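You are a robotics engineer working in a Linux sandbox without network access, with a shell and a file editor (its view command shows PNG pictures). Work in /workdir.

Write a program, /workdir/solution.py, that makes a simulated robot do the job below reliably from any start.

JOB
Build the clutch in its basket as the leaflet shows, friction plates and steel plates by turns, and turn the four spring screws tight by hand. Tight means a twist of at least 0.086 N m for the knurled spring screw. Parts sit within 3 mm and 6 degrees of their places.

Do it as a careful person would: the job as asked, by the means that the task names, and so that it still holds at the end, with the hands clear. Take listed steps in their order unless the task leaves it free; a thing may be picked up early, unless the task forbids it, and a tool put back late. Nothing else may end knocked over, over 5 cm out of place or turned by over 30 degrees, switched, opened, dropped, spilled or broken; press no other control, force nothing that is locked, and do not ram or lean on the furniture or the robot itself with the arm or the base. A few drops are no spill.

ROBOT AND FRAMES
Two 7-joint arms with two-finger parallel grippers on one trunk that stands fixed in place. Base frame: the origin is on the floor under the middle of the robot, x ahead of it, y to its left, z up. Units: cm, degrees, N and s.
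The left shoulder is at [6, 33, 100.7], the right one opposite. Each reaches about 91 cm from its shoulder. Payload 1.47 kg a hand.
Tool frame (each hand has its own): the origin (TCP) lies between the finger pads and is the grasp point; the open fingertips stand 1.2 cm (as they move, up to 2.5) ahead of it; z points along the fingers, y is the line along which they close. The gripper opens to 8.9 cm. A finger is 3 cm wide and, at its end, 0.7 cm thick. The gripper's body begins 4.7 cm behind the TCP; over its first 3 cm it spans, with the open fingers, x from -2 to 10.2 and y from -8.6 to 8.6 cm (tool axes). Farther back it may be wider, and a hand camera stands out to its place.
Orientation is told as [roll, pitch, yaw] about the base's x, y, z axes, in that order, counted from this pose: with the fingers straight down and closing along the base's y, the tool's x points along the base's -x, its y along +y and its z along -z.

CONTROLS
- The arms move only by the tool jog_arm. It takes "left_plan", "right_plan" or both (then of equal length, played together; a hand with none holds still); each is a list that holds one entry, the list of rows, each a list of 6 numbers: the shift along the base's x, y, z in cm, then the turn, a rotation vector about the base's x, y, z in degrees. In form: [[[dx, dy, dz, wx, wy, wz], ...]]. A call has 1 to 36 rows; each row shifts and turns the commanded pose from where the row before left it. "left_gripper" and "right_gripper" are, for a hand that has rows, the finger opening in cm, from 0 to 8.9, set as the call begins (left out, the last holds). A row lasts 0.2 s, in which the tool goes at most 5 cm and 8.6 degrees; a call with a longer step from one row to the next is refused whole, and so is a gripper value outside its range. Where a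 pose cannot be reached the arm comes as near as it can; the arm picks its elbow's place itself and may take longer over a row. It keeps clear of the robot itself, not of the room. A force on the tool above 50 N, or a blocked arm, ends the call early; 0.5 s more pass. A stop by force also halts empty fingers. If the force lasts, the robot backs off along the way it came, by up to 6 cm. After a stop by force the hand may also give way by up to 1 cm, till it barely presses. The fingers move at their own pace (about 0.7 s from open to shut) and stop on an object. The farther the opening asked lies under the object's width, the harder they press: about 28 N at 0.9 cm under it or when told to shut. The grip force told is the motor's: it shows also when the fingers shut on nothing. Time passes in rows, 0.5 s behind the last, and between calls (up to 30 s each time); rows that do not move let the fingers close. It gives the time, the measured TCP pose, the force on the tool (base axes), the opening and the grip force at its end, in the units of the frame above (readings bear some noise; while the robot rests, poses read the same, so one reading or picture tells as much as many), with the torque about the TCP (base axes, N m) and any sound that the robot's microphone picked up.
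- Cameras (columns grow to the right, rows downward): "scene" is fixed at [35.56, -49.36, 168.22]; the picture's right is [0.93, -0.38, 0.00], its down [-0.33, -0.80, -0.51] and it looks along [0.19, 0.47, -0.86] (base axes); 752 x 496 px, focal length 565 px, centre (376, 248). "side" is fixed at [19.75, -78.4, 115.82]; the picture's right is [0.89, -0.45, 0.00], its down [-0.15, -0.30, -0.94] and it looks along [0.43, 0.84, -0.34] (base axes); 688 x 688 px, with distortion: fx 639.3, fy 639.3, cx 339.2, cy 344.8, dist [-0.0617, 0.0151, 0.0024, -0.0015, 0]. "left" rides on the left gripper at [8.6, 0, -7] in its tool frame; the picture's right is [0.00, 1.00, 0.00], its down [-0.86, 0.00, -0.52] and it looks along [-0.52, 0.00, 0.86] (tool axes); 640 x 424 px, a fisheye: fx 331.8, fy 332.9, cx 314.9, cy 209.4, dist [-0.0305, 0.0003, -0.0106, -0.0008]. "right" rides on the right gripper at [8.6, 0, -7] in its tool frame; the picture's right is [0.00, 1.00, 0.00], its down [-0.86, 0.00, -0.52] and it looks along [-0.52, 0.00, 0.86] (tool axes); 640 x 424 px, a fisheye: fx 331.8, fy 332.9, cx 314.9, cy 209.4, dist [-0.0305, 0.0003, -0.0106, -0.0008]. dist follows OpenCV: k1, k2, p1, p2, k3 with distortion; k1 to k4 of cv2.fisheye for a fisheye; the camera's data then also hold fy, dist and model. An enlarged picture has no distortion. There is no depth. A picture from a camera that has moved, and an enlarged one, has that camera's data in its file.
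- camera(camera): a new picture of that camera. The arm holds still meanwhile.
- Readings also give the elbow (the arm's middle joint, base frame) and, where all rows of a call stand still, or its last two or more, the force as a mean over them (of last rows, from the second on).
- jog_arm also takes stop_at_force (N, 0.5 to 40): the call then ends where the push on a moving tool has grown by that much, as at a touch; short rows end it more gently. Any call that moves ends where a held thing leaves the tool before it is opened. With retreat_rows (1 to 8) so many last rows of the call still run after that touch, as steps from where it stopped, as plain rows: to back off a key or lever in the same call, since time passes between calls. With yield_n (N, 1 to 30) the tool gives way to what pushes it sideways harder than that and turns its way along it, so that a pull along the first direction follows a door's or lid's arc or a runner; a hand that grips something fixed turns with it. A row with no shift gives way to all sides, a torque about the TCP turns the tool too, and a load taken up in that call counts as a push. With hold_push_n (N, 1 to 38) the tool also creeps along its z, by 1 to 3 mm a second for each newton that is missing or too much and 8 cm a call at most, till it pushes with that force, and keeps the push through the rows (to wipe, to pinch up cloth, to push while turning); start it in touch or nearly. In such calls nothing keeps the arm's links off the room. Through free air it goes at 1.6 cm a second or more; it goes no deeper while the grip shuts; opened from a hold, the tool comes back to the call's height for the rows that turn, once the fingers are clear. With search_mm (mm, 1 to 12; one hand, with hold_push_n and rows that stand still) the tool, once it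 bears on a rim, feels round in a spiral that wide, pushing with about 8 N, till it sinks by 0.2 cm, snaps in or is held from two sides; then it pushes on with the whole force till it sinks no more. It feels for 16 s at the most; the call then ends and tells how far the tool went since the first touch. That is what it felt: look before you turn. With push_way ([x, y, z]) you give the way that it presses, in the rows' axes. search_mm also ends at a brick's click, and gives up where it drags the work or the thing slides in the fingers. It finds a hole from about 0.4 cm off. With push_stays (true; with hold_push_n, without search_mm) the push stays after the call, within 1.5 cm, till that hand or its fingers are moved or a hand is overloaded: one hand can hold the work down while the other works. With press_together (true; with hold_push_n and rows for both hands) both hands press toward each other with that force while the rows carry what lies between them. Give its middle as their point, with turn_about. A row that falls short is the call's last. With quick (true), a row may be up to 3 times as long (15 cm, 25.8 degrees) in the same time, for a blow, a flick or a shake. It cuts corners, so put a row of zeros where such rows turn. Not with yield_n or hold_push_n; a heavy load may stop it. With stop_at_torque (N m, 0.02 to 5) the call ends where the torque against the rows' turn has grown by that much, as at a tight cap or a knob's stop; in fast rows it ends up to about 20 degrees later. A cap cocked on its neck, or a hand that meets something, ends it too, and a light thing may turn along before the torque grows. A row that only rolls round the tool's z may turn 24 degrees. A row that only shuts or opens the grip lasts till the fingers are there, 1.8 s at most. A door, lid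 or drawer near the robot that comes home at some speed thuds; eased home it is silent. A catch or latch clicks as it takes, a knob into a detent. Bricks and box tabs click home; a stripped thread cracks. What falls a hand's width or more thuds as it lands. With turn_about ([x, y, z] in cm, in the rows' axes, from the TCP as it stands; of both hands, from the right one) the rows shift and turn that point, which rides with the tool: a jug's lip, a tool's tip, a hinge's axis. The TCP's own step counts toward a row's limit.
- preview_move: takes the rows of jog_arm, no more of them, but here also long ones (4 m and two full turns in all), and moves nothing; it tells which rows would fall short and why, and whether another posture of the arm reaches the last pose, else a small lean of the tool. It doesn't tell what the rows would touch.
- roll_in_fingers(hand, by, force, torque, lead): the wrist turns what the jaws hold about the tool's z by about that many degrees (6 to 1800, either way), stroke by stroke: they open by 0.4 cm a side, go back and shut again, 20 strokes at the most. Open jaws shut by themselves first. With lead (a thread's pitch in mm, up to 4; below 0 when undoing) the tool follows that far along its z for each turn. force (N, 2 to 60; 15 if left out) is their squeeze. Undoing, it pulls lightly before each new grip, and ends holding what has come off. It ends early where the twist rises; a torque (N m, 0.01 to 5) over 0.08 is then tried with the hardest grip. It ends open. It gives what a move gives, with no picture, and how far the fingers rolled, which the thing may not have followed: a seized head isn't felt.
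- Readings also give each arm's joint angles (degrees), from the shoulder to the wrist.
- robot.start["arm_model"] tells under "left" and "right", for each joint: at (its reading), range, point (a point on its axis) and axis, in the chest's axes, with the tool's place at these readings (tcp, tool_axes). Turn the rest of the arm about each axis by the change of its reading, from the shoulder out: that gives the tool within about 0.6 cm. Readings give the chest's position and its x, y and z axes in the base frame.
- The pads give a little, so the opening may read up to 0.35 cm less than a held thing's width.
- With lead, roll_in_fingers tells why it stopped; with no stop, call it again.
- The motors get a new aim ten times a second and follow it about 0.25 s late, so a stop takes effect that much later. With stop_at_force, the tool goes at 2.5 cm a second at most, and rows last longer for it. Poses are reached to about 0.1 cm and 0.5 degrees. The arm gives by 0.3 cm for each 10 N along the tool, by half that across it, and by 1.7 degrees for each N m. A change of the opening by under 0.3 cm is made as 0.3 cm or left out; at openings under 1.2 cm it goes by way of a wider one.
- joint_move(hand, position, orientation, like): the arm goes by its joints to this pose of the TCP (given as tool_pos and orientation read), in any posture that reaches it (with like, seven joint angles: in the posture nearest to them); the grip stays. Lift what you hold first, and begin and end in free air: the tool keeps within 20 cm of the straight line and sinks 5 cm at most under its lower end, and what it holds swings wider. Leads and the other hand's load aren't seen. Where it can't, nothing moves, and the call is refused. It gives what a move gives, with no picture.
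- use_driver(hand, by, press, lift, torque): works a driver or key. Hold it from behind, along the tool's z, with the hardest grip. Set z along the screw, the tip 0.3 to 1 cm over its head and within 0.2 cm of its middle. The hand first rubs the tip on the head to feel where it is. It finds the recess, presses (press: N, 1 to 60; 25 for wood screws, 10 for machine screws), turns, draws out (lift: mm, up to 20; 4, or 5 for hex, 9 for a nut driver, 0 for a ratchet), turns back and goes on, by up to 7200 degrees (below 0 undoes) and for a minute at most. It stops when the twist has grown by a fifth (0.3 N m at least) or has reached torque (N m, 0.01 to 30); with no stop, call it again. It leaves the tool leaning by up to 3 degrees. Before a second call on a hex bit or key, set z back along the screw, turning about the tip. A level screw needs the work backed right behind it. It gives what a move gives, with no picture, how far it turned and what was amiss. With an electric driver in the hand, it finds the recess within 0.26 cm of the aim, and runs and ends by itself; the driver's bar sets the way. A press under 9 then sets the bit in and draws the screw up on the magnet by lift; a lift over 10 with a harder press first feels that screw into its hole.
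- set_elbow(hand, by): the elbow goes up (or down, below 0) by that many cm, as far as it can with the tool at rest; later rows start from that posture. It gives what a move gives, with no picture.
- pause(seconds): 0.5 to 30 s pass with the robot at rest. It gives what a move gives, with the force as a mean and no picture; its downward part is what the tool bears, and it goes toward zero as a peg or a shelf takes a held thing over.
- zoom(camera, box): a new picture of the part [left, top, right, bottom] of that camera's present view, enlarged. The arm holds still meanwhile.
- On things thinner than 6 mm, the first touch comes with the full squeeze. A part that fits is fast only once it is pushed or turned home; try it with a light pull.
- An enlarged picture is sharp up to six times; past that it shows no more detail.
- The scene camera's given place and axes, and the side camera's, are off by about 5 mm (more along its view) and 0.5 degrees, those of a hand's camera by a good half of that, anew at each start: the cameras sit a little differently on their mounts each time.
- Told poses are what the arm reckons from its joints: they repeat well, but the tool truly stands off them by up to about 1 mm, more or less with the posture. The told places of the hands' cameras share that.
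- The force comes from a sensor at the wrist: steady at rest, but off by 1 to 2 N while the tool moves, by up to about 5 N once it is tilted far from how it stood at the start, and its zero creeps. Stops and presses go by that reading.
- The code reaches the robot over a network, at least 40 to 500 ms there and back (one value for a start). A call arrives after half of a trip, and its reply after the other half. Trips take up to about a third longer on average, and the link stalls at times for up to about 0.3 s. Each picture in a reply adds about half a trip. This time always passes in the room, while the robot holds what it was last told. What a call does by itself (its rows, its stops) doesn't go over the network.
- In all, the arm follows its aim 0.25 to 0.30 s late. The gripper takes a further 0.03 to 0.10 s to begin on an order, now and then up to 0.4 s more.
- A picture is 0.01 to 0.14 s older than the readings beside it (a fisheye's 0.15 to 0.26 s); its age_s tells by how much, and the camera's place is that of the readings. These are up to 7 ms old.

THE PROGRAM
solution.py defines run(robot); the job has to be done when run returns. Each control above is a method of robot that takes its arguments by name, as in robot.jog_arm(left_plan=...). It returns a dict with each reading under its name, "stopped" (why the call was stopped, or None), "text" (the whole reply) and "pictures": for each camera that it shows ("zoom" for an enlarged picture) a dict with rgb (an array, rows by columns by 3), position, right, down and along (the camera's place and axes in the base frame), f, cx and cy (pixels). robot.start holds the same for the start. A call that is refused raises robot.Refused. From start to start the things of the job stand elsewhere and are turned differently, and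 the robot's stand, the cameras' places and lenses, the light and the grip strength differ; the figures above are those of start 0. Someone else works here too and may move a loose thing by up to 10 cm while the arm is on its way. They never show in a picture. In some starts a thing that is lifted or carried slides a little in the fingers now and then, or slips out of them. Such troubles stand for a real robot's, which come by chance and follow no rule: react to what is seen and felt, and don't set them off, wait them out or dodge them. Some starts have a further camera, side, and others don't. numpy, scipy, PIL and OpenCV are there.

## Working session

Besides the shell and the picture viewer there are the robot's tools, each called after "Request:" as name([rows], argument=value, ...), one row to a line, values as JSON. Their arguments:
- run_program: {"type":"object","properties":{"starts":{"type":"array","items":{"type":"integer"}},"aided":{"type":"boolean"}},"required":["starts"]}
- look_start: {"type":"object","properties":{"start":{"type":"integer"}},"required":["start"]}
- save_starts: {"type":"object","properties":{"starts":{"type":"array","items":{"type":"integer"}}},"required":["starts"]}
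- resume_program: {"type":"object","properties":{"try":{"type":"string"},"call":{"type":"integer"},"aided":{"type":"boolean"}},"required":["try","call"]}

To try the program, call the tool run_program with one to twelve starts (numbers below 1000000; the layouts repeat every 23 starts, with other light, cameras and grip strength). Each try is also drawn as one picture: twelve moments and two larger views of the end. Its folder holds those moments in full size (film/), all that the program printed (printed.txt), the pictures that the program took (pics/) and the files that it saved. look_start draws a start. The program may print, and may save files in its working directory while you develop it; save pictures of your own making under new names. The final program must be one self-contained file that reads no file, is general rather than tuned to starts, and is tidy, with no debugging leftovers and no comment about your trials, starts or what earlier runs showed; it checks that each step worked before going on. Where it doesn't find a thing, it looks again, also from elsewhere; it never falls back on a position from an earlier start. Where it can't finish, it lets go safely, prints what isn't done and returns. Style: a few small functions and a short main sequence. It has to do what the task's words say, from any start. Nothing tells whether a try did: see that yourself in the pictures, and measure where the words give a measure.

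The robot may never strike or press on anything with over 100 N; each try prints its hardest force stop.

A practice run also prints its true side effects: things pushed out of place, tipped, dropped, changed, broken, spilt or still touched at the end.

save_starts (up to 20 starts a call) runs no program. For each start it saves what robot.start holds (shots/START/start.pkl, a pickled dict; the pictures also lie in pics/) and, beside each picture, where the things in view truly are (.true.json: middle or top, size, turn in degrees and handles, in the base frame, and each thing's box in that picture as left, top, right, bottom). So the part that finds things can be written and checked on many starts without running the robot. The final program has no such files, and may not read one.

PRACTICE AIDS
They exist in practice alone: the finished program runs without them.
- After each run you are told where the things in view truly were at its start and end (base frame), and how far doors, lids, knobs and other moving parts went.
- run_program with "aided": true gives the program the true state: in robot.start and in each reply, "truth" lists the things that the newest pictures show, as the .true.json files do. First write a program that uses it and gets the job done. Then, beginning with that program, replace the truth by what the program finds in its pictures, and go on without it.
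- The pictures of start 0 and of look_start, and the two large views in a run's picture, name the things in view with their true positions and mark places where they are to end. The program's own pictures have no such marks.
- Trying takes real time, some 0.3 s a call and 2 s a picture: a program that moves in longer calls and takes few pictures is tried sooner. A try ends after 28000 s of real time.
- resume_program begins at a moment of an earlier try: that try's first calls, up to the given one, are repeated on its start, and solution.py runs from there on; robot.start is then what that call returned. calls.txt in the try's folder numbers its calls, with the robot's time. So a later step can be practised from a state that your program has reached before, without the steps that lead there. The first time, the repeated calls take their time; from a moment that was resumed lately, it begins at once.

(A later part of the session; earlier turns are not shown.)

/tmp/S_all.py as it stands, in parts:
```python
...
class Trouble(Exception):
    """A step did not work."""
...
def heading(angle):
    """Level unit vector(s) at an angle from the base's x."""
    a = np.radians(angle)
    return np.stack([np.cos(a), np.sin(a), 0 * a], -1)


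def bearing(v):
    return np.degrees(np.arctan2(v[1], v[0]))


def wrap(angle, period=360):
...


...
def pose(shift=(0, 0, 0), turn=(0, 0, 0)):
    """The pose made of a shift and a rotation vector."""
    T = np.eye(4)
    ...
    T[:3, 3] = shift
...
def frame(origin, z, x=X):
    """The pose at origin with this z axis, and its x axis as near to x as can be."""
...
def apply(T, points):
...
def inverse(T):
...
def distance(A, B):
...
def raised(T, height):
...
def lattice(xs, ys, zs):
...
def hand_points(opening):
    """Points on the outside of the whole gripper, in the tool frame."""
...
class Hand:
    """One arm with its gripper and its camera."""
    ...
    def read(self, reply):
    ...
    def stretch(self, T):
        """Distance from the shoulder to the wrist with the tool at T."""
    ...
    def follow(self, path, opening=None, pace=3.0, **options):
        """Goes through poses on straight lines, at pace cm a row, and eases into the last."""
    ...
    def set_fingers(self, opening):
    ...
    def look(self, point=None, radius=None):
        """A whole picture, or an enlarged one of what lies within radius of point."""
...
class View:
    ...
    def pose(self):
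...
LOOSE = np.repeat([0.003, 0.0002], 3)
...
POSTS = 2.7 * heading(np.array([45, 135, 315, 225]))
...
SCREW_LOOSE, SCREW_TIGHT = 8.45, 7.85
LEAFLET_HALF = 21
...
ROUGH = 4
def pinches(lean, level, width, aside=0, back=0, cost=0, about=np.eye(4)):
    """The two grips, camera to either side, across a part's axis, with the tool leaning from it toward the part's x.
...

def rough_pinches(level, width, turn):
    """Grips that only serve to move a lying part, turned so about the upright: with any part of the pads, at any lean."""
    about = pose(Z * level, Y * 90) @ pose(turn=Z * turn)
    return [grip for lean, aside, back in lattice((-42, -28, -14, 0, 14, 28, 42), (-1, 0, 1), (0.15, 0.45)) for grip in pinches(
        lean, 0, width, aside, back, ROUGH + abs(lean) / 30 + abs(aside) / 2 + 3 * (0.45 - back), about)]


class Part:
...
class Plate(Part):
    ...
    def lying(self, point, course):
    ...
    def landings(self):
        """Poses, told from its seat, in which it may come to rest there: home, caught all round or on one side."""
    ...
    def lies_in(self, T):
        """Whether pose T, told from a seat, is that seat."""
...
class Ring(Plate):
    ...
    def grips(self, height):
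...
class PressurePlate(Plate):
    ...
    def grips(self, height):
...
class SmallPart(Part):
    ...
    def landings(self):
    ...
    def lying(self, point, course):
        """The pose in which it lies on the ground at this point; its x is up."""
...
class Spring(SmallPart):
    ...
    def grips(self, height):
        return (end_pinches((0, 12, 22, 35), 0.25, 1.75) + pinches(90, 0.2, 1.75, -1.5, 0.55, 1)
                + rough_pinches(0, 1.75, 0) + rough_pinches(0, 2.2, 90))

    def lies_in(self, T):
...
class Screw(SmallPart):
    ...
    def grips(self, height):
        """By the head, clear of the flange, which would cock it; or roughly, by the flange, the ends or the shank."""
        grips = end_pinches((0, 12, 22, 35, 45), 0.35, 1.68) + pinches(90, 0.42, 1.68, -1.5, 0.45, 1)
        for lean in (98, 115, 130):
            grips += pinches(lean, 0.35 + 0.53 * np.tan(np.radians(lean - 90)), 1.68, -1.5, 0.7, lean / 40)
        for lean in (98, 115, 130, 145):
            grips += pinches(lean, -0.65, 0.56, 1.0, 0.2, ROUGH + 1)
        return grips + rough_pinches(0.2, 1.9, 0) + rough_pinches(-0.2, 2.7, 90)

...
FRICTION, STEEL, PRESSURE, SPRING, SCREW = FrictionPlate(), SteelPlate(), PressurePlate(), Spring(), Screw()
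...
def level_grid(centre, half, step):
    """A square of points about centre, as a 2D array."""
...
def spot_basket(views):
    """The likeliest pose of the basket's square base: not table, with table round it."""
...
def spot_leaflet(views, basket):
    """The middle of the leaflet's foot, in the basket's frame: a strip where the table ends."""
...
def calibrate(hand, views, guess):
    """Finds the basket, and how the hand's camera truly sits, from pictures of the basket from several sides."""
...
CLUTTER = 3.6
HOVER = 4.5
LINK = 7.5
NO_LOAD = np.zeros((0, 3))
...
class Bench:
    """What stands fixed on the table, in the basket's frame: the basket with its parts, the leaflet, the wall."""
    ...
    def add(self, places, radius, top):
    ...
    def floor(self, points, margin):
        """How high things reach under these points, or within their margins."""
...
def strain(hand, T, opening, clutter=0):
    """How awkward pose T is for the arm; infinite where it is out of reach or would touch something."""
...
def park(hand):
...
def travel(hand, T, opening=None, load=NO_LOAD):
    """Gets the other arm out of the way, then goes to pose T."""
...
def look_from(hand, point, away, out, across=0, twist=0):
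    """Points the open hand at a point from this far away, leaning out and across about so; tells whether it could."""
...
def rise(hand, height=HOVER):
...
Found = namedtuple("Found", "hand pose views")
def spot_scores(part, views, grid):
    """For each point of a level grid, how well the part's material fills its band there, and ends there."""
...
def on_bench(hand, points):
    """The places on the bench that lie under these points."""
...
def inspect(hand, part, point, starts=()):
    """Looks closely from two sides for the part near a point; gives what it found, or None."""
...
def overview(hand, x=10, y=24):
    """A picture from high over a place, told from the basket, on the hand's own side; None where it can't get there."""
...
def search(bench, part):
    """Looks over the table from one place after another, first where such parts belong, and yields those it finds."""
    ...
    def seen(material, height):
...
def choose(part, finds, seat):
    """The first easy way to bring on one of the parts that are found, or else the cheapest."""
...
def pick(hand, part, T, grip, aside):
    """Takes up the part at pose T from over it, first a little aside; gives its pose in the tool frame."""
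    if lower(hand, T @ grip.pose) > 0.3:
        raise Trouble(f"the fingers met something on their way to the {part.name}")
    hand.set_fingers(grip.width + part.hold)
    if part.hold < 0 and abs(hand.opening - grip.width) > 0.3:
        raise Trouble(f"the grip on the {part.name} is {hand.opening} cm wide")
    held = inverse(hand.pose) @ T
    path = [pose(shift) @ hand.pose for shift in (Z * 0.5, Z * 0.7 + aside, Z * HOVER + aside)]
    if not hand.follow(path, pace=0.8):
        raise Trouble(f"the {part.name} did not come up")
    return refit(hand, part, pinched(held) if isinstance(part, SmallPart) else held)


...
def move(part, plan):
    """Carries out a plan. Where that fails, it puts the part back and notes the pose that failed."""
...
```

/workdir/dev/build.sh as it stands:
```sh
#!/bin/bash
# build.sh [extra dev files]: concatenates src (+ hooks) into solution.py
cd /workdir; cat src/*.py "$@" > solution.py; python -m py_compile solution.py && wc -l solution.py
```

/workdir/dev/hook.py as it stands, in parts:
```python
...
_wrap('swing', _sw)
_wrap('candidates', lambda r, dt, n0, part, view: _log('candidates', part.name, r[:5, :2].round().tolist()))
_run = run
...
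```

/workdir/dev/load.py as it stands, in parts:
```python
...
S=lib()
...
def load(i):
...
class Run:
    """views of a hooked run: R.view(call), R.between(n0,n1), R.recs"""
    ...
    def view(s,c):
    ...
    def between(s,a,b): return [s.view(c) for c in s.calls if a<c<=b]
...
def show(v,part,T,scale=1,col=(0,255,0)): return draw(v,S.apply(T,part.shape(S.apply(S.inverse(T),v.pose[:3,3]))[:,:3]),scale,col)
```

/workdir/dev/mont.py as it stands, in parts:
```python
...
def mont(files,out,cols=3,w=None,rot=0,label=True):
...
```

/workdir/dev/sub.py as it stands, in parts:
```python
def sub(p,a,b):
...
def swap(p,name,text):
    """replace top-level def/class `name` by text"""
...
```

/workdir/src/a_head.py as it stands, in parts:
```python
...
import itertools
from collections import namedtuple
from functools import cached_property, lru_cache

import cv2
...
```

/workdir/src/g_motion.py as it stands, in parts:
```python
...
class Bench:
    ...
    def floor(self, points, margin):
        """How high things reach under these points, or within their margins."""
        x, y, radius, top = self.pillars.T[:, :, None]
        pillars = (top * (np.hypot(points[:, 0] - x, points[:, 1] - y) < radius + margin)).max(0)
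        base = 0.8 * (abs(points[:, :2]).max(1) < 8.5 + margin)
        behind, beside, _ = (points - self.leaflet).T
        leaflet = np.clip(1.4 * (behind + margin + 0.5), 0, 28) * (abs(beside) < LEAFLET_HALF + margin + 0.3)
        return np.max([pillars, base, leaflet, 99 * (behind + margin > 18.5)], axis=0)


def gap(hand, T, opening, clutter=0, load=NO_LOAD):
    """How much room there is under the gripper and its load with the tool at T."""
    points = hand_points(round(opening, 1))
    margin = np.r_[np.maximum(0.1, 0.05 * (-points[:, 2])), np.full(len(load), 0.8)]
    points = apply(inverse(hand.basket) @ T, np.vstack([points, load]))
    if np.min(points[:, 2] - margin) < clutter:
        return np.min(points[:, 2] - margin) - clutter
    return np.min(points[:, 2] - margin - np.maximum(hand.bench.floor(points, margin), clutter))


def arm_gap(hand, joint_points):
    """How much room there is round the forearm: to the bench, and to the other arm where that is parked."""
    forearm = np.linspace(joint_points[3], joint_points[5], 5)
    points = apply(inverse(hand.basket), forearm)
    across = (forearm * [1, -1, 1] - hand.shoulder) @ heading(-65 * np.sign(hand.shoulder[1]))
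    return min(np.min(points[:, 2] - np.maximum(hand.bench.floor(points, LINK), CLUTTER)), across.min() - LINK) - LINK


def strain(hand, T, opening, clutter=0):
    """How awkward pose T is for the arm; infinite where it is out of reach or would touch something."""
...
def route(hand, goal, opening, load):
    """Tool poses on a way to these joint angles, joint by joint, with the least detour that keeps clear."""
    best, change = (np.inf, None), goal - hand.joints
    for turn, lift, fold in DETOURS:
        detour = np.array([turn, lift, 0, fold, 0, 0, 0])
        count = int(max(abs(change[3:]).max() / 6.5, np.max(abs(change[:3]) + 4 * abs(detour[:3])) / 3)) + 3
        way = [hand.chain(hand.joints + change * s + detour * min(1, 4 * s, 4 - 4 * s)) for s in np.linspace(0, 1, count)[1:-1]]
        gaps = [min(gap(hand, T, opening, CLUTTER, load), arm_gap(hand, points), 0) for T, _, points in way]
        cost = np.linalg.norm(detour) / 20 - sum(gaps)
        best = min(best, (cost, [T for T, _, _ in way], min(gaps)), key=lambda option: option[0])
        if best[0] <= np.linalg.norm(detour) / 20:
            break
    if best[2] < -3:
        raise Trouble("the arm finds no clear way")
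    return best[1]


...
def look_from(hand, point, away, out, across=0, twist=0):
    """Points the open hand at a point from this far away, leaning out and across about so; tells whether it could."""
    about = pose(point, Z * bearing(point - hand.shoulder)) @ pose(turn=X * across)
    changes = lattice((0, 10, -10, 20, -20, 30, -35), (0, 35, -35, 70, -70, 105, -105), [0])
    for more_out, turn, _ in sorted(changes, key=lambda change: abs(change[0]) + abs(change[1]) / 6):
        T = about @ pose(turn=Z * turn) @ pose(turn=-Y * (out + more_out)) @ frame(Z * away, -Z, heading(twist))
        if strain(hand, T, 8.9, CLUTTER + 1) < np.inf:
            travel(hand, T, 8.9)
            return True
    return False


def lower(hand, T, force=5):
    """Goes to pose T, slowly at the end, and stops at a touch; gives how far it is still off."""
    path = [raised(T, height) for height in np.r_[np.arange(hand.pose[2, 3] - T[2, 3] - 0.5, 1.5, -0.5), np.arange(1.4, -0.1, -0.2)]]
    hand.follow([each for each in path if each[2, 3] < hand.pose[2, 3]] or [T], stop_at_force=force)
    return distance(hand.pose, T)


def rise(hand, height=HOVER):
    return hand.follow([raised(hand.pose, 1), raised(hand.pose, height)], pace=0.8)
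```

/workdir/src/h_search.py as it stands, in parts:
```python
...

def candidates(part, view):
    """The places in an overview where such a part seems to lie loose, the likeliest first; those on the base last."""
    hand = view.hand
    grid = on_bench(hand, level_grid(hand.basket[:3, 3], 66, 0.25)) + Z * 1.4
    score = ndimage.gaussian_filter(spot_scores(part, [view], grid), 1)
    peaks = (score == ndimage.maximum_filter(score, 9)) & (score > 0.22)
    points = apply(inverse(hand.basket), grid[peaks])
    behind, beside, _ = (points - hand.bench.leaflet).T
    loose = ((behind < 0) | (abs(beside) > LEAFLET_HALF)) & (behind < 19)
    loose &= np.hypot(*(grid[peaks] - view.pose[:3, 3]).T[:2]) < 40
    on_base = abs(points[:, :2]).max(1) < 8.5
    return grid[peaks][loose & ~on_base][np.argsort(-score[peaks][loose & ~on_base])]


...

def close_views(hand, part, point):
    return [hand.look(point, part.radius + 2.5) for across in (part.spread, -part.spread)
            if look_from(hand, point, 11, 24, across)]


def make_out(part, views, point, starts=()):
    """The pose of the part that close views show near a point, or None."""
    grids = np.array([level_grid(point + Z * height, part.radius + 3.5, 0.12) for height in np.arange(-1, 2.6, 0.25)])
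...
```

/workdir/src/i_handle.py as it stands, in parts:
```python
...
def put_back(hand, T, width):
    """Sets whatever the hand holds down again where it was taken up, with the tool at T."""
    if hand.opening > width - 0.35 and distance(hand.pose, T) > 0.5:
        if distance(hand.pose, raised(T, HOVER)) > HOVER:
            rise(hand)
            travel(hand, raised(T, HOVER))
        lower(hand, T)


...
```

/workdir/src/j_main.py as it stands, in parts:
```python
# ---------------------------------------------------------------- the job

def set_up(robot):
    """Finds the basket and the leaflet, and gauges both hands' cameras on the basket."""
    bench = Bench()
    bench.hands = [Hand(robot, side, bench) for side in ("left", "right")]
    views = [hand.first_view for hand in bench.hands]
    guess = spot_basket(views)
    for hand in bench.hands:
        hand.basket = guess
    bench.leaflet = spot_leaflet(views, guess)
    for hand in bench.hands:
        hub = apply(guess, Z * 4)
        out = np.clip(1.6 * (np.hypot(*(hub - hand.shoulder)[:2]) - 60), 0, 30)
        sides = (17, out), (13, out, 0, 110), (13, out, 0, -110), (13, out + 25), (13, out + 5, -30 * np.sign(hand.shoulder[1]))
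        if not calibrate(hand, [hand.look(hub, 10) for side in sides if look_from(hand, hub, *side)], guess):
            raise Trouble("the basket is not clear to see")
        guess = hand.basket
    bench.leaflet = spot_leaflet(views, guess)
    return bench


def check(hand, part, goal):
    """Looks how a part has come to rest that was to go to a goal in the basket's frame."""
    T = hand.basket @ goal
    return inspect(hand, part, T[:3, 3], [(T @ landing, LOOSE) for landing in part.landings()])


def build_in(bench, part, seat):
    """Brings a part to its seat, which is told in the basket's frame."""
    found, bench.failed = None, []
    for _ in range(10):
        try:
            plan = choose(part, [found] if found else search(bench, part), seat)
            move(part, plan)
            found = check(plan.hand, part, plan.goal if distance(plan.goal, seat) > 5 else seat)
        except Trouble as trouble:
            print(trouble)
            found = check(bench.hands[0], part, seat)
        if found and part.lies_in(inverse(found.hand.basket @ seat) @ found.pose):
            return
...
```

View /tmp/v/a.png

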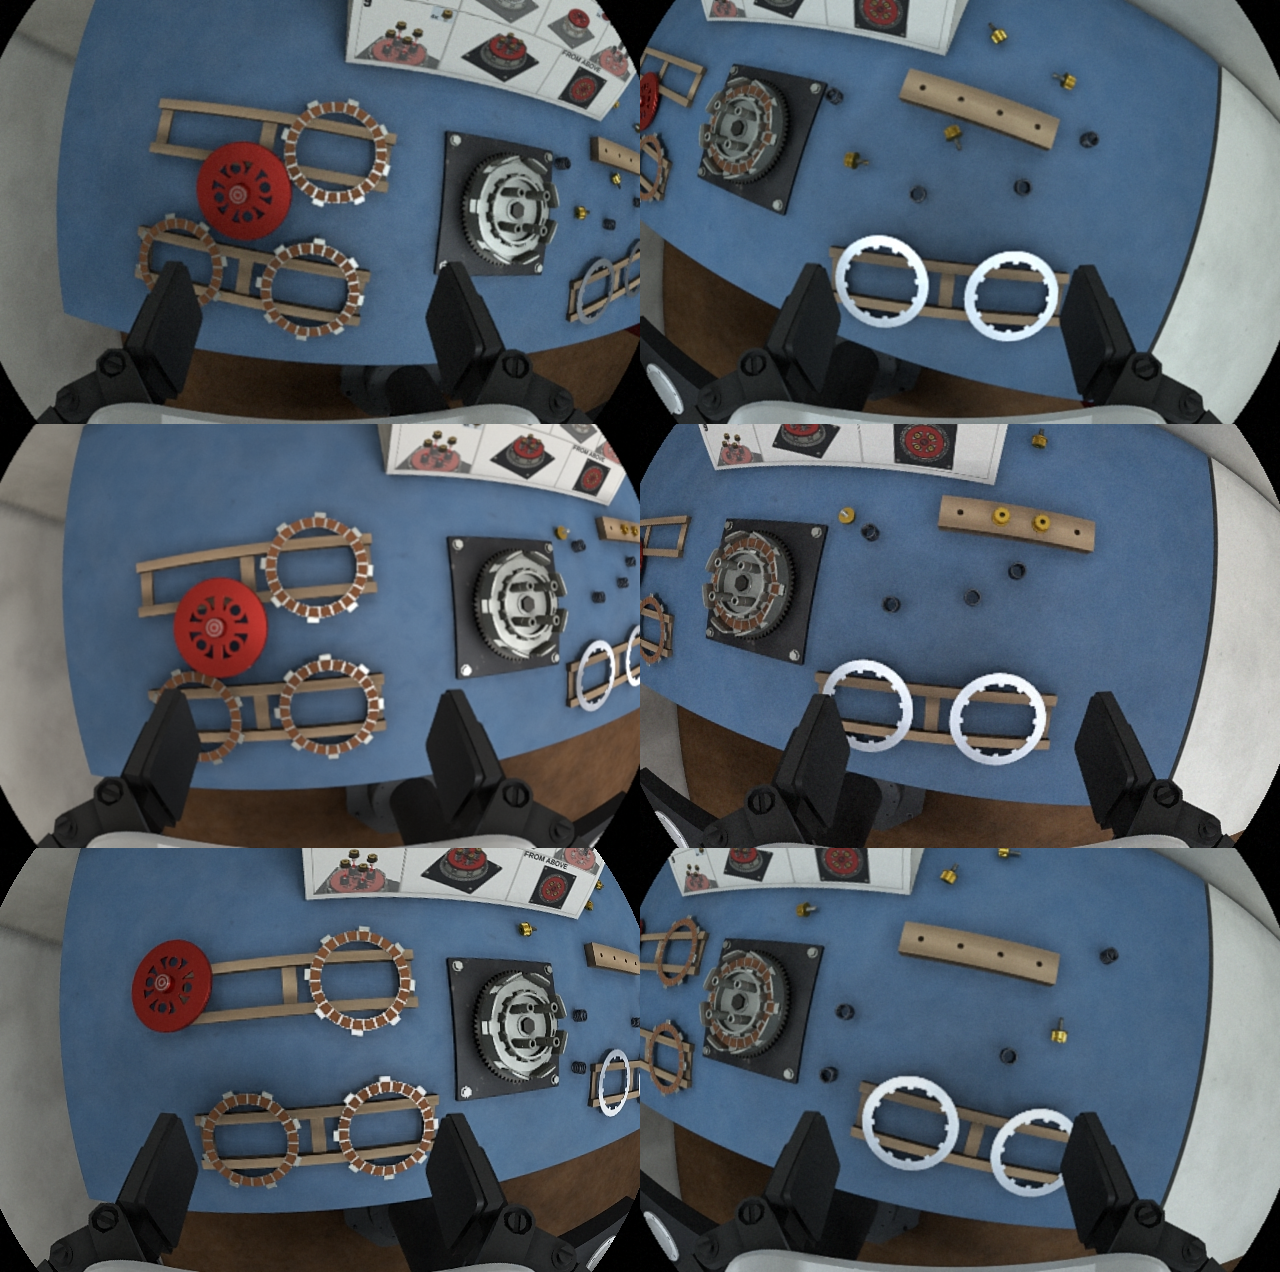

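```bash
cd /workdir
cat > /tmp/e.py <<'E'
from sub import *
sub('g',"leaflet = np.clip(1.4 * (behind + margin + 0.5), 0, 28) * (abs(beside) < LEAFLET_HALF + margin + 0.3)",
        "leaflet = np.clip(2 * (behind + margin + 1.5), 0, 29) * (abs(beside) < LEAFLET_HALF + margin + 0.8)")
swap('g','arm_gap','''
def arm_gap(hand, joint_points):
    """How much room there is round the forearm: to the bench, and to the other arm where that is parked."""
    forearm = np.linspace(joint_points[3], joint_points[5], 5)
    points, mirrored = apply(inverse(hand.basket), forearm), forearm * [1, -1, 1] - hand.shoulder
    over = points[:, 2] - np.maximum(hand.bench.floor(points, LINK), CLUTTER)
    across = mirrored @ heading(-65 * np.sign(hand.shoulder[1])) - LINK
    return np.min([over, across, np.hypot(*mirrored.T[:2]) - 17]) - LINK
''')
swap('g','lower','''
def lower(hand, T, force=5):
    """Goes to pose T, slowly at the end, unless it is twice stopped by a touch; gives how far it is still off."""
    for _ in range(2):
        above = hand.pose[2, 3] - T[2, 3]
        heights = np.r_[np.arange(above - 0.5, 1.5, -0.5), np.arange(1.4, -0.1, -0.2)]
        hand.follow([raised(T, height) for height in heights[heights < above]] or [T], stop_at_force=force)
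        if distance(hand.pose, T) < 0.3:
            break
    return distance(hand.pose, T)
''')
sub('i',"if hand.opening > width - 0.35 and distance(hand.pose, T) > 0.5:","if abs(hand.opening - width) < 0.5 and distance(hand.pose, T) > 0.5:")
swap('h','candidates','''
def candidates(part, view):
    """The places in an overview where such a part seems to lie, the likeliest first."""
    hand = view.hand
    grid = on_bench(hand, level_grid(hand.basket[:3, 3], 66, 0.25)) + Z * 1.4
    score = ndimage.gaussian_filter(spot_scores(part, [view], grid), 1)
    peaks = (score == ndimage.maximum_filter(score, 9)) & (score > 0.22)
    points = apply(inverse(hand.basket), grid[peaks])
    behind, beside, _ = (points - hand.bench.leaflet).T
    loose = ((behind < 0) | (abs(beside) > LEAFLET_HALF)) & (behind < 19) & (abs(points[:, :2]).max(1) > 8.5)
    loose &= np.hypot(*(grid[peaks] - view.pose[:3, 3]).T[:2]) < 40
    return grid[peaks][loose][np.argsort(-score[peaks][loose])]
''')
open('src/j_main.py','w').write('''# ---------------------------------------------------------------- the job

def find_basket(bench):
    """Finds the basket and the leaflet roughly, from where the hands stand or from farther to the sides."""
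    views = [hand.first_view for hand in bench.hands]
    for _ in range(3):
        guess = spot_basket(views)
        if guess is not None:
            bench.leaflet = spot_leaflet(views, guess)
            return guess
        for hand in bench.hands:
            hand.follow([pose([-3, 6 * np.sign(hand.shoulder[1]), 4]) @ hand.pose])
        views = [hand.look() for hand in bench.hands]
    raise Trouble("the basket is not to be seen")


def gauge(hand, guess):
    """Looks at the basket from several sides, to find it exactly and to gauge the hand's camera on it."""
    hub, views, side = apply(guess, Z * 4), [], np.sign(hand.shoulder[1])
    out = np.clip(1.6 * (np.hypot(*(hub - hand.shoulder)[:2]) - 60), 0, 30)
    for away in (13, 11, 16):
        ways = [(away + 4, out), (away, out, 0, 110), (away, out, 0, -110), (away, out + 25), (away, out + 5, -30 * side)]
        views += [hand.look(hub, 10) for way in ways if look_from(hand, hub, *way)]
        if calibrate(hand, views, guess):
            return
    raise Trouble("the basket is not clear to see")


def survey(bench):
    left, right = bench.hands
    left.basket = right.basket = find_basket(bench)
    views = []
    for hand in bench.hands:
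        gauge(hand, left.basket)
        views.append(overview(hand) or hand.first_view)
    bench.leaflet = spot_leaflet(views, left.basket)


def check(hand, part, goal):
    """Looks how a part has come to rest that was to go to a goal in the basket's frame."""
    T = hand.basket @ goal
    return inspect(hand, part, T[:3, 3], [(T @ landing, LOOSE) for landing in part.landings()])


def build_in(bench, part, seat):
    """Brings a part to its seat, which is told in the basket's frame."""
    hand, goal, bench.failed = None, seat, []
    for _ in range(12):
        try:
            found = hand and check(hand, part, goal)
            if found and part.lies_in(inverse(hand.basket @ seat) @ found.pose):
                return
            plan = choose(part, [found] if found else search(bench, part), seat)
            hand, goal = plan.hand, plan.goal if distance(plan.goal, seat) > 5 else seat
            move(part, plan)
        except Trouble as trouble:
            print(f"{trouble}; looking again")
            goal = seat
    raise Trouble(f"a {part.name} is not in its place")


def roll(hand, torque):
    """Turns the screw between the fingers; tells whether its twist rose to this torque."""
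    for _ in range(4):
        reply = hand.read(hand.robot.roll_in_fingers(hand=hand.side, by=1800, force=15, torque=torque, lead=1))
        if "stopped" in reply["text"]:
            return "rose to the torque" in reply["text"]
    return False


def tighten(bench, post):
    """Turns a screw that stands in its post till it is tight and all the way down."""
    height, grip = SCREW_LOOSE, pinches(0, 0.35, 1.7)[0]
    for _ in range(3):
        ways = [(hand, hand.basket @ pose(post + Z * height, Z * turn) @ grip.pose)
                for hand in bench.hands for turn in (45, 135, 225, 315)]
        hand, T = min(ways, key=lambda way: strain(way[0], raised(way[1], HOVER), 3.6))
        travel(hand, raised(T, HOVER), 3.6)
        tight = lower(hand, T) < 0.4 and roll(hand, 0.12) and roll(hand, 0.14)
        hand.set_fingers(3)
        rise(hand)
        found = check(hand, SCREW, pose(post + Z * SCREW_TIGHT))
        if found:
            height = np.clip(found.pose[2, 3] - hand.basket[2, 3], SCREW_TIGHT, SCREW_LOOSE)
        if tight and found and height < SCREW_TIGHT + 0.3:
            return
    raise Trouble("a screw is not tight")


def build(bench):
    for part, top in ((FRICTION, 3.87), (STEEL, 4.0), (FRICTION, 4.32), (STEEL, 4.45), (FRICTION, 4.77), (PRESSURE, 5.5)):
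        build_in(bench, part, pose(Z * top))
    bench.add([0 * Z], 5.8, 5.6)
    bench.add([0 * Z], 1.1, 6.85)
    for post in POSTS:
        build_in(bench, SPRING, pose(post + Z * 6.7))
        bench.add([post], 0.9, 7.85)
    for post in POSTS:
        build_in(bench, SCREW, pose(post + Z * 8.5))
        tighten(bench, post)
        bench.add([post], 1, 9)


def run(robot):
    bench = Bench()
    bench.hands = [Hand(robot, side, bench) for side in ("left", "right")]
    try:
        survey(bench)
        build(bench)
        print("The clutch is built and its four screws are tight.")
    except (Trouble, robot.Refused) as trouble:
        print(f"The clutch is not finished: {trouble}. The steps after that are not done.")
    for hand in bench.hands:
        with suppress(Trouble, robot.Refused):
            park(hand)


''')
sub('a',"from collections import namedtuple\n","from collections import namedtuple\nfrom contextlib import suppress\n")
E
dev/py /tmp/e.py && cat dev/rooms.py && cat > /tmp/a.py <<'E'
from load import *
R=Run('026_start2')
for bx,by in((64,-1),(64,4),(64,14),(39,14),(39,-1),(64,9)):
    for h in R.H.values(): h.basket=S.pose([bx,by,74])
    R.bench.leaflet=np.array([15.,0,0])
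    g=S.pinches(0,.35,1.7)[0]
    print(bx,by,[[round(min(S.strain(h,S.raised(h.basket@S.pose(p+S.Z*8.45,S.Z*t)@g.pose,S.HOVER),3.6) for t in(45,135,225,315)),1) for h in R.H.values()] for p in S.POSTS])
E
dev/py /tmp/a.py
```

```text
"""rooms.py RUN CALL...: free-space maps and plans for the inspections ending near these calls"""
import sys,time; sys.path.insert(0,'/workdir/dev')
from load import *
from mont import mont
ims=[];R=Run(sys.argv[1]);ins=[r for r in R.recs if r[0]=='inspect' and r[5] is not None]
for c in map(int,sys.argv[2:]):
    r=min(ins,key=lambda r:abs(r[2]-c));p=PARTS[r[3]];vs=R.between(r[1],r[2]);h=vs[-1].hand
    f=S.Found(h,r[5],vs);seat=S.pose(S.POSTS[3]+S.Z*(8.5 if p is S.SCREW else 6.7)) if isinstance(p,S.SmallPart) else S.pose(S.Z*4)
    a=S.plan(p,f,[(0,T) for T in seat@p.symmetries],S.ROUGH)
    place=h.shoulder*[1,1,0]+[56,0,74];goals=[(abs(tu)/120,S.inverse(h.basket)@p.lying(place,tu)) for tu in range(-180,180,30)]
    b=S.plan(p,f,goals);print(r[2],p.name,r[5][:3,3],'direct %.1f relay %.1f'%(a.cost,b.cost),b.grip and '%.1f w%.2f'%(b.grip.cost,b.grip.width))
    rooms=S.surroundings(p,f);im=np.dstack([(rooms[0]>0)*120+(rooms[0]>.45)*100,(rooms[1]>0)*150,(rooms[1]>0)*150]).astype('uint8');im=cv2.resize(im[30:171,30:171],None,fx=3,fy=3,interpolation=0)
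    for pl,col in((a,(0,255,0)),(b,(255,255,0))):
        if pl.hand is None or (pl is b and a.cost<6): continue
        P=S.apply(pl.pose@pl.grip.pose,S.hand_points(round(pl.grip.width+p.approach,1)));P=P[P[:,2]<76.3]
        for x,y in (P-r[5][:3,3])[:,:2]/.15+70.5: cv2.circle(im,(int(3*y),int(3*x)),1,col,-1)
    ims+=[im,cv2.resize(show(vs[0],p,r[5]),(423,423)),cv2.resize(classes(vs[0]),(423,423)),cv2.resize(classes(vs[1]),(423,423))]
mont(ims,'/tmp/v/a.png',4)
64 -1 [[np.float64(0.8), np.float64(1.0)], [np.float64(0.1), np.float64(0.3)], [np.float64(1.2), np.float64(0.6)], [np.float64(0.5), np.float64(0.0)]]
64 4 [[np.float64(0.4), inf], [np.float64(0.0), np.float64(0.8)], [np.float64(0.7), np.float64(1.1)], [np.float64(0.0), np.float64(0.4)]]
64 14 [[np.float64(0.0), inf], [np.float64(0.0), inf], [np.float64(0.0), inf], [np.float64(0.0), inf]]
39 14 [[np.float64(0.0), np.float64(0.0)], [np.float64(0.0), np.float64(0.0)], [np.float64(0.0), np.float64(0.0)], [np.float64(0.0), np.float64(0.0)]]
39 -1 [[np.float64(0.0), np.float64(0.0)], [np.float64(0.0), np.float64(0.0)], [np.float64(0.0), np.float64(0.0)], [np.float64(0.0), np.float64(0.0)]]
64 9 [[np.float64(0.0), inf], [np.float64(0.0), inf], [np.float64(0.3), inf], [np.float64(0.0), np.float64(1.0)]]
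```

```bash
cd /workdir && dev/py dev/rooms.py 026_start16 371 396 464 488 512 && dev/py dev/rooms.py 026_start19 307 && dev/py dev/rooms.py 026_start20 375 506 && cat >> dev/summ.py <<'E'
    import pickle,os
    if os.path.exists(d+'/recs.pkl'):
        V=pickle.load(open(d+'/recs.pkl','rb'))['views'];seen={}
        for c,v in V.items():
            for t in v['truth']:
                if t['name'] in('leaflet','drilled screw block','wooden plate rest'):
                    p=np.array(t['centre']);k=next((k for k in seen if k[0]==t['name'] and np.linalg.norm(seen[k]-p)<(7 if 'rest' in k[0] else 99)),None)
                    if k is None: seen[(t['name'],c,p[0])]=p
                    elif np.linalg.norm(seen[k]-p)>.15: print('MOVED',c,t['name'],(p-seen[k]).round(1));seen[k]=p
E
dev/py dev/summ.py 026 0
```

```text
371 screw [ 88.24 -27.31  74.86] direct inf relay inf None
396 screw [ 88.22 -27.41  75.07] direct inf relay inf None
464 screw [ 88.11 -27.4   74.97] direct inf relay inf None
488 screw [ 88.23 -27.44  75.18] direct inf relay inf None
512 screw [ 88.22 -27.37  75.06] direct inf relay inf None
307 screw [ 78.91 -17.75  74.88] direct inf relay 5.6 4.5 w2.70
375 screw [ 59.73 -13.2   74.96] direct 2.7 relay 2.1 1.0 w1.68
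506 screw [ 66.07 -12.15  75.03] direct 3.2 relay 2.6 1.0 w1.68
== 026_start2 {'plan': 16, 'none': 1} 

== 026_start4 {'plan': 18, 'none': 0} [483 1795s] in

== 026_start13 {'plan': 23, 'none': 0} [527 1810s] in

== 026_start16 {'plan': 26, 'none': 3} [580 2186s] in

MOVED 384 leaflet [0.2 0.4 0. ]
MOVED 476 leaflet [0.1 0.2 0. ]
MOVED 500 leaflet [0.1 0.3 0. ]
== 026_start19 {'plan': 20, 'none': 0} [525 1788s] in

== 026_start20 {'plan': 17, 'none': 4} [545 2022s] in

MOVED 287 wooden plate rest [-0.7  0.6  0. ]
MOVED 401 leaflet [-1.4  3.7  0. ]
MOVED 544 leaflet [0.1 0.2 0. ]
```

```bash
cd /workdir && cat > /tmp/a.py <<'E'
from load import *
import mont
R=Run('026_start16');ims=[]
for r in R.recs:
    if r[0]=='inspect' and r[2] in(371,396,464,488,512):
        vs=R.between(r[1],r[2]);print(r[2],r[5][:3,2],S.bearing(r[5][:3,2]),[(v.pose[:3,3].round(),v.tool[:3,2]) for v in vs[:-1]],[(t['centre'],t['yaw']) for t in R.d['views'][r[2]]['truth'] if 'screw' in t['name'] and t['centre'][0]>85])
        if r[2] in (371,464,512): ims+=[cv2.resize(show(v,S.SCREW,r[5]),(420,420)) for v in vs]
mont.mont(ims,'/tmp/v/a.png',3)
E
dev/py /tmp/a.py
```

```text
371 [-0.99  0.04 -0.14] 177.7195350138774 [(array([ 88., -34.,  94.]), array([ 0.39,  0.37, -0.84])), (array([ 88., -20.,  94.]), array([ 0.43, -0.31, -0.85]))] [([88.4, -27.5, 75.0], -129.0)]
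396 [-0.99  0.05 -0.14] 177.38613913218262 [(array([ 89., -34.,  94.]), array([ 0.38,  0.37, -0.85])), (array([ 88., -19.,  94.]), array([ 0.43, -0.31, -0.85]))] [([88.4, -27.5, 75.0], -129.0)]
464 [-1.    0.06  0.01] 176.69913960763037 [(array([ 89., -34.,  94.]), array([ 0.38,  0.37, -0.85])), (array([ 88., -19.,  94.]), array([ 0.43, -0.32, -0.85]))] [([88.4, -27.5, 75.0], -129.0)]
488 [-0.99  0.04 -0.14] 177.75131035617983 [(array([ 89., -34.,  94.]), array([ 0.38,  0.37, -0.85])), (array([ 88., -19.,  94.]), array([ 0.43, -0.31, -0.85]))] [([88.4, -27.5, 75.0], -129.0)]
512 [-0.99  0.04 -0.13] 177.7023355798086 [(array([ 89., -34.,  94.]), array([ 0.38,  0.37, -0.85])), (array([ 88., -19.,  94.]), array([ 0.43, -0.31, -0.85]))] [([88.4, -27.5, 75.0], -129.0)]
```

View /tmp/v/a.png

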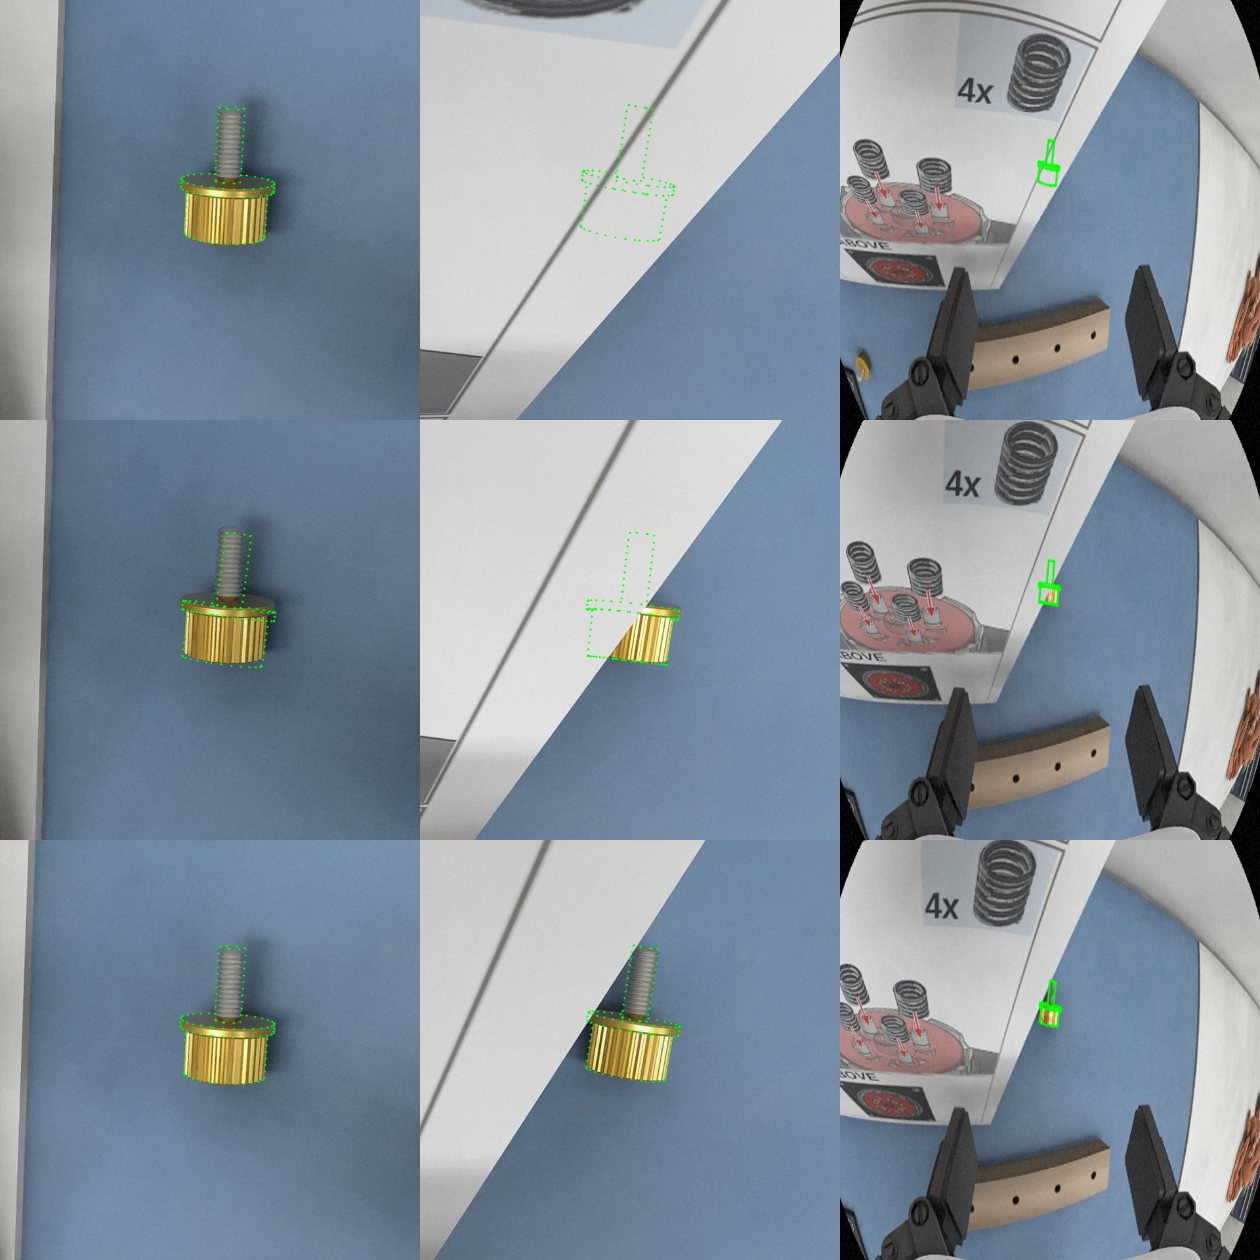

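```bash
cd /workdir && cat > /tmp/e.py <<'E'
from sub import *
sub('g','''        base = 0.8 * (abs(points[:, :2]).max(1) < 8.5 + margin)
        behind, beside, _ = (points - self.leaflet).T
        leaflet = np.clip(2 * (behind + margin + 1.5), 0, 29) * (abs(beside) < LEAFLET_HALF + margin + 0.8)
        return np.max([pillars, base, leaflet, 99 * (behind + margin > 18.5)], axis=0)
''','''        return np.maximum(pillars, 0.8 * (abs(points[:, :2]).max(1) < 8.5 + margin))

    def from_leaflet(self, points):
        """How far these points keep from the leaflet, which leans back, and from the wall behind it."""
        behind, beside, up = (points - self.leaflet).T
        leaflet = np.max([abs(beside) - LEAFLET_HALF, (up - 2 * behind - 1) / np.sqrt(5), up - 27.5], axis=0)
        return np.minimum(leaflet, 18.5 - behind)
''')
swap('g','gap','''
def gap(hand, T, opening, clutter=0, load=NO_LOAD):
    """How much room there is round the gripper and its load with the tool at T, over clutter of this height."""
    points = hand_points(round(opening, 1))
    margin = np.r_[np.maximum(0.1, 0.05 * (-points[:, 2])), np.full(len(load), 0.8)]
    points = apply(inverse(hand.basket) @ T, np.vstack([points, load]))
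    least = np.min(np.minimum(points[:, 2] - clutter, hand.bench.from_leaflet(points) - 0.2 - clutter / 3) - margin)
    return least if least < -2 else min(least, np.min(points[:, 2] - margin - hand.bench.floor(points, margin)))
''')
sub('g',"    return np.min([over, across, np.hypot(*mirrored.T[:2]) - 17]) - LINK","    return np.min([over, hand.bench.from_leaflet(points), across, np.hypot(*mirrored.T[:2]) - 17]) - LINK")
sub('g',"    if best[2] < -3:","    if best[2] < -2:")
sub('g',"""        if strain(hand, T, 8.9, CLUTTER + 1) < np.inf:
""","""        sight = apply(inverse(hand.basket), np.linspace((T @ hand.camera)[:3, 3], point, 12)[:-2])
        if hand.bench.from_leaflet(sight).min() > 1.5 and strain(hand, T, 8.9, CLUTTER + 1) < np.inf:
""")
swap('h','close_views','''
def close_views(hand, part, point):
    """Enlarged pictures of a place from two sides, as far as the hand can get there."""
    sides = part.spread * np.array([1, -1, 0, 2, -2])
    views = (hand.look(point, part.radius + 2.5) for across in sides if look_from(hand, point, 11, 24, across))
    return list(itertools.islice(views, 2))
''')
sub('h','''    behind, beside, _ = (points - hand.bench.leaflet).T
    loose = ((behind < 0) | (abs(beside) > LEAFLET_HALF)) & (behind < 19) & (abs(points[:, :2]).max(1) > 8.5)
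''','''    loose = (hand.bench.from_leaflet(points) > 0) & (abs(points[:, :2]).max(1) > 8.5)
''')
E
dev/py /tmp/e.py; dev/py dev/rooms.py 026_start16 371 396 464 488 512 && dev/py dev/rooms.py 026_start19 307 && dev/py dev/rooms.py 026_start20 375 506; grep -n "floor(" src/*.py
```

```text
371 screw [ 88.24 -27.31  74.86] direct inf relay inf None
396 screw [ 88.22 -27.41  75.07] direct inf relay 8.6 6.3 w1.90
464 screw [ 88.11 -27.4   74.97] direct inf relay 8.9 6.3 w1.90
488 screw [ 88.23 -27.44  75.18] direct inf relay 8.6 6.3 w1.90
512 screw [ 88.22 -27.37  75.06] direct inf relay 8.6 6.3 w1.90
307 screw [ 78.91 -17.75  74.88] direct inf relay 5.6 4.5 w2.70
375 screw [ 59.73 -13.2   74.96] direct 2.7 relay 2.1 1.0 w1.68
506 screw [ 66.07 -12.15  75.03] direct 3.2 relay 2.6 1.0 w1.68
src/g_motion.py:23:    def floor(self, points, margin):
src/g_motion.py:42:    return least if least < -2 else min(least, np.min(points[:, 2] - margin - hand.bench.floor(points, margin)))
src/g_motion.py:49:    over = points[:, 2] - np.maximum(hand.bench.floor(points, LINK), CLUTTER)
src/h_search.py:19:    told[near, 2] = np.minimum(hand.bench.floor(told[near], 0), 5.5)
```

```bash
cd /workdir && cat > /tmp/a.py <<'E'
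from load import *
R=Run('026_start16');h=R.H['right'];p=S.SCREW
T0=p.lying(np.array([88.25,-27.45,74.]),177.7)
h.basket=S.pose([64,4,74])
def best(grips,ap):
    out=[]
    for g in grips:
        for T in T0@p.symmetries:
            tool=T@g.pose
            if tool[2,2]<-.5 and h.stretch(tool)<64:
                G=S.gap(h,S.raised(tool,.1),g.width+ap)
                if G>=0 and S.strain(h,S.raised(tool,.1),g.width+ap)<np.inf and S.strain(h,S.raised(tool,4.5),g.width+ap)<np.inf:
                    P=S.apply(S.inverse(h.basket)@tool,S.hand_points(round(g.width+ap,1)))
                    out.append((round(R.bench.from_leaflet(P).min(),2),round(g.cost,1),tool[:3,2].round(2).tolist(),round(h.stretch(tool),1)))
    return len(out),sorted(out)[::-1][:2]
def rough(leans):
    about=S.pose(S.Z*.2,S.Y*90)
    return [g for lean,aside,back in S.lattice(leans,(-1,0,1),(.15,.45)) for g in S.pinches(lean,0,1.9,aside,back,4+abs(lean)/30+abs(aside)/2+3*(.45-back),about)]
for dy in(0.3,0,-.3):
    R.bench.leaflet=np.array([16.35+.4,-6+dy,0])
    for leans,ap in(((-42,-28),1),((-56,),1),((-42,-28),.6),((-56,),.6)): print(dy,leans,ap,best(rough(leans),ap))
    print('  std',best([g for g in p.grips(1) if g.cost<4],1))
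E
dev/py /tmp/a.py
```

```text
0.3 (-42, -28) 1 (0, [])
0.3 (-56,) 1 (0, [])
0.3 (-42, -28) 0.6 (2, [(np.float64(0.74), np.float64(6.3), [0.59, 0.28, -0.76], np.float64(61.4)), (np.float64(0.74), np.float64(6.3), [0.59, 0.28, -0.76], np.float64(61.4))])
0.3 (-56,) 0.6 (0, [])
  std (0, [])
0 (-42, -28) 1 (0, [])
0 (-56,) 1 (0, [])
0 (-42, -28) 0.6 (2, [(np.float64(0.44), np.float64(6.3), [0.59, 0.28, -0.76], np.float64(61.4)), (np.float64(0.44), np.float64(6.3), [0.59, 0.28, -0.76], np.float64(61.4))])
0 (-56,) 0.6 (0, [])
  std (0, [])
-0.3 (-42, -28) 1 (0, [])
-0.3 (-56,) 1 (0, [])
-0.3 (-42, -28) 0.6 (0, [])
-0.3 (-56,) 0.6 (0, [])
  std (0, [])
```

```bash
cd /workdir && cat > /tmp/e.py <<'E'
from sub import *
swap('e','rough_pinches','''
def rough_pinches(level, width, turn):
    """Grips that only serve to move a lying part, turned so about the upright: with any part of the pads, at any lean."""
    about, cost = pose(Z * level, Y * 90) @ pose(turn=Z * turn), ROUGH + abs(wrap(turn, 90)) / 25
    return [grip for lean, aside, back in lattice((-42, -28, -14, 0, 14, 28, 42), (-1, 0, 1), (0.15, 0.45)) for grip in pinches(
        lean, 0, width, aside, back, cost + abs(lean) / 30 + abs(aside) / 2 + 3 * (0.45 - back), about)]
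''')
sub('e',"""                + rough_pinches(0, 1.75, 0) + rough_pinches(0, 2.2, 90))""",
"""                + rough_pinches(0, 1.75, 0) + rough_pinches(0, 2.2, 90) + rough_pinches(0, 2.2, 25) + rough_pinches(0, 2.2, -25))""")
sub('e',"""        return grips + rough_pinches(0.2, 1.9, 0) + rough_pinches(-0.2, 2.7, 90)""",
"""        for level, width, turn in ((0.2, 1.9, 0), (-0.2, 2.7, 90), (0.4, 2.1, 25), (0.4, 2.1, -25)):
            grips += rough_pinches(level, width, turn)
        return grips""")
sub('i',"abs(hand.opening - grip.width) > 0.3:","abs(hand.opening - grip.width) > (0.3 if grip.cost < ROUGH else 0.5):")
E
dev/py /tmp/e.py; cat > /tmp/a.py <<'E'
exec(open('/tmp/a0.py').read())
E
sed -i 's/^for dy in.*/for dy in(0.3,0,-.3,-1):/' /dev/null; cat > /tmp/a.py <<'E'
from load import *
import time
R=Run('026_start16');h=R.H['right'];p=S.SCREW
T0=p.lying(np.array([88.25,-27.45,74.]),177.7)
h.basket=S.pose([64,4,74])
r=[r for r in R.recs if r[0]=='inspect' and r[2]==396][0];vs=R.between(r[1],r[2])
place=h.shoulder*[1,1,0]+[56,0,74];goals=[(abs(tu)/120,S.inverse(h.basket)@p.lying(place,tu)) for tu in range(-180,180,30)]
for dy in(0.3,0,-.3,-1):
    R.bench.leaflet=np.array([16.35+.4,-6+dy,0]);t=time.time()
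    b=S.plan(p,S.Found(h,T0,vs[:1]),goals);tool=b.pose@b.grip.pose
    print(dy,b.cost,b.grip.cost,b.grip.width,tool[:3,2],tool[:3,1],R.bench.from_leaflet(S.apply(S.inverse(h.basket)@tool,S.hand_points(3.1))).min(),time.time()-t)
E
dev/py /tmp/a.py
```

```text
0.3 9.934669079478601 7.333333333333334 2.1 [ 0.55  0.33 -0.77] [ 0.4  -0.91 -0.1 ] 0.7745724210903543 0.37059450149536133
0 9.934669079478601 7.333333333333334 2.1 [ 0.55  0.33 -0.77] [ 0.4  -0.91 -0.1 ] 0.7745724210903543 0.27176380157470703
-0.3 9.934669079478601 7.333333333333334 2.1 [ 0.55  0.33 -0.77] [ 0.4  -0.91 -0.1 ] 0.7745724210903543 0.25055694580078125
-1 33.01176743774633 7.333333333333334 2.1 [ 0.55  0.47 -0.7 ] [ 0.43 -0.87 -0.25] 0.9751467156777807 0.2499709129333496sed: couldn't edit /dev/null: not a regular file
```

```bash
cd /workdir && dev/build.sh dev/hook.py
```

```text
1249 solution.py
```

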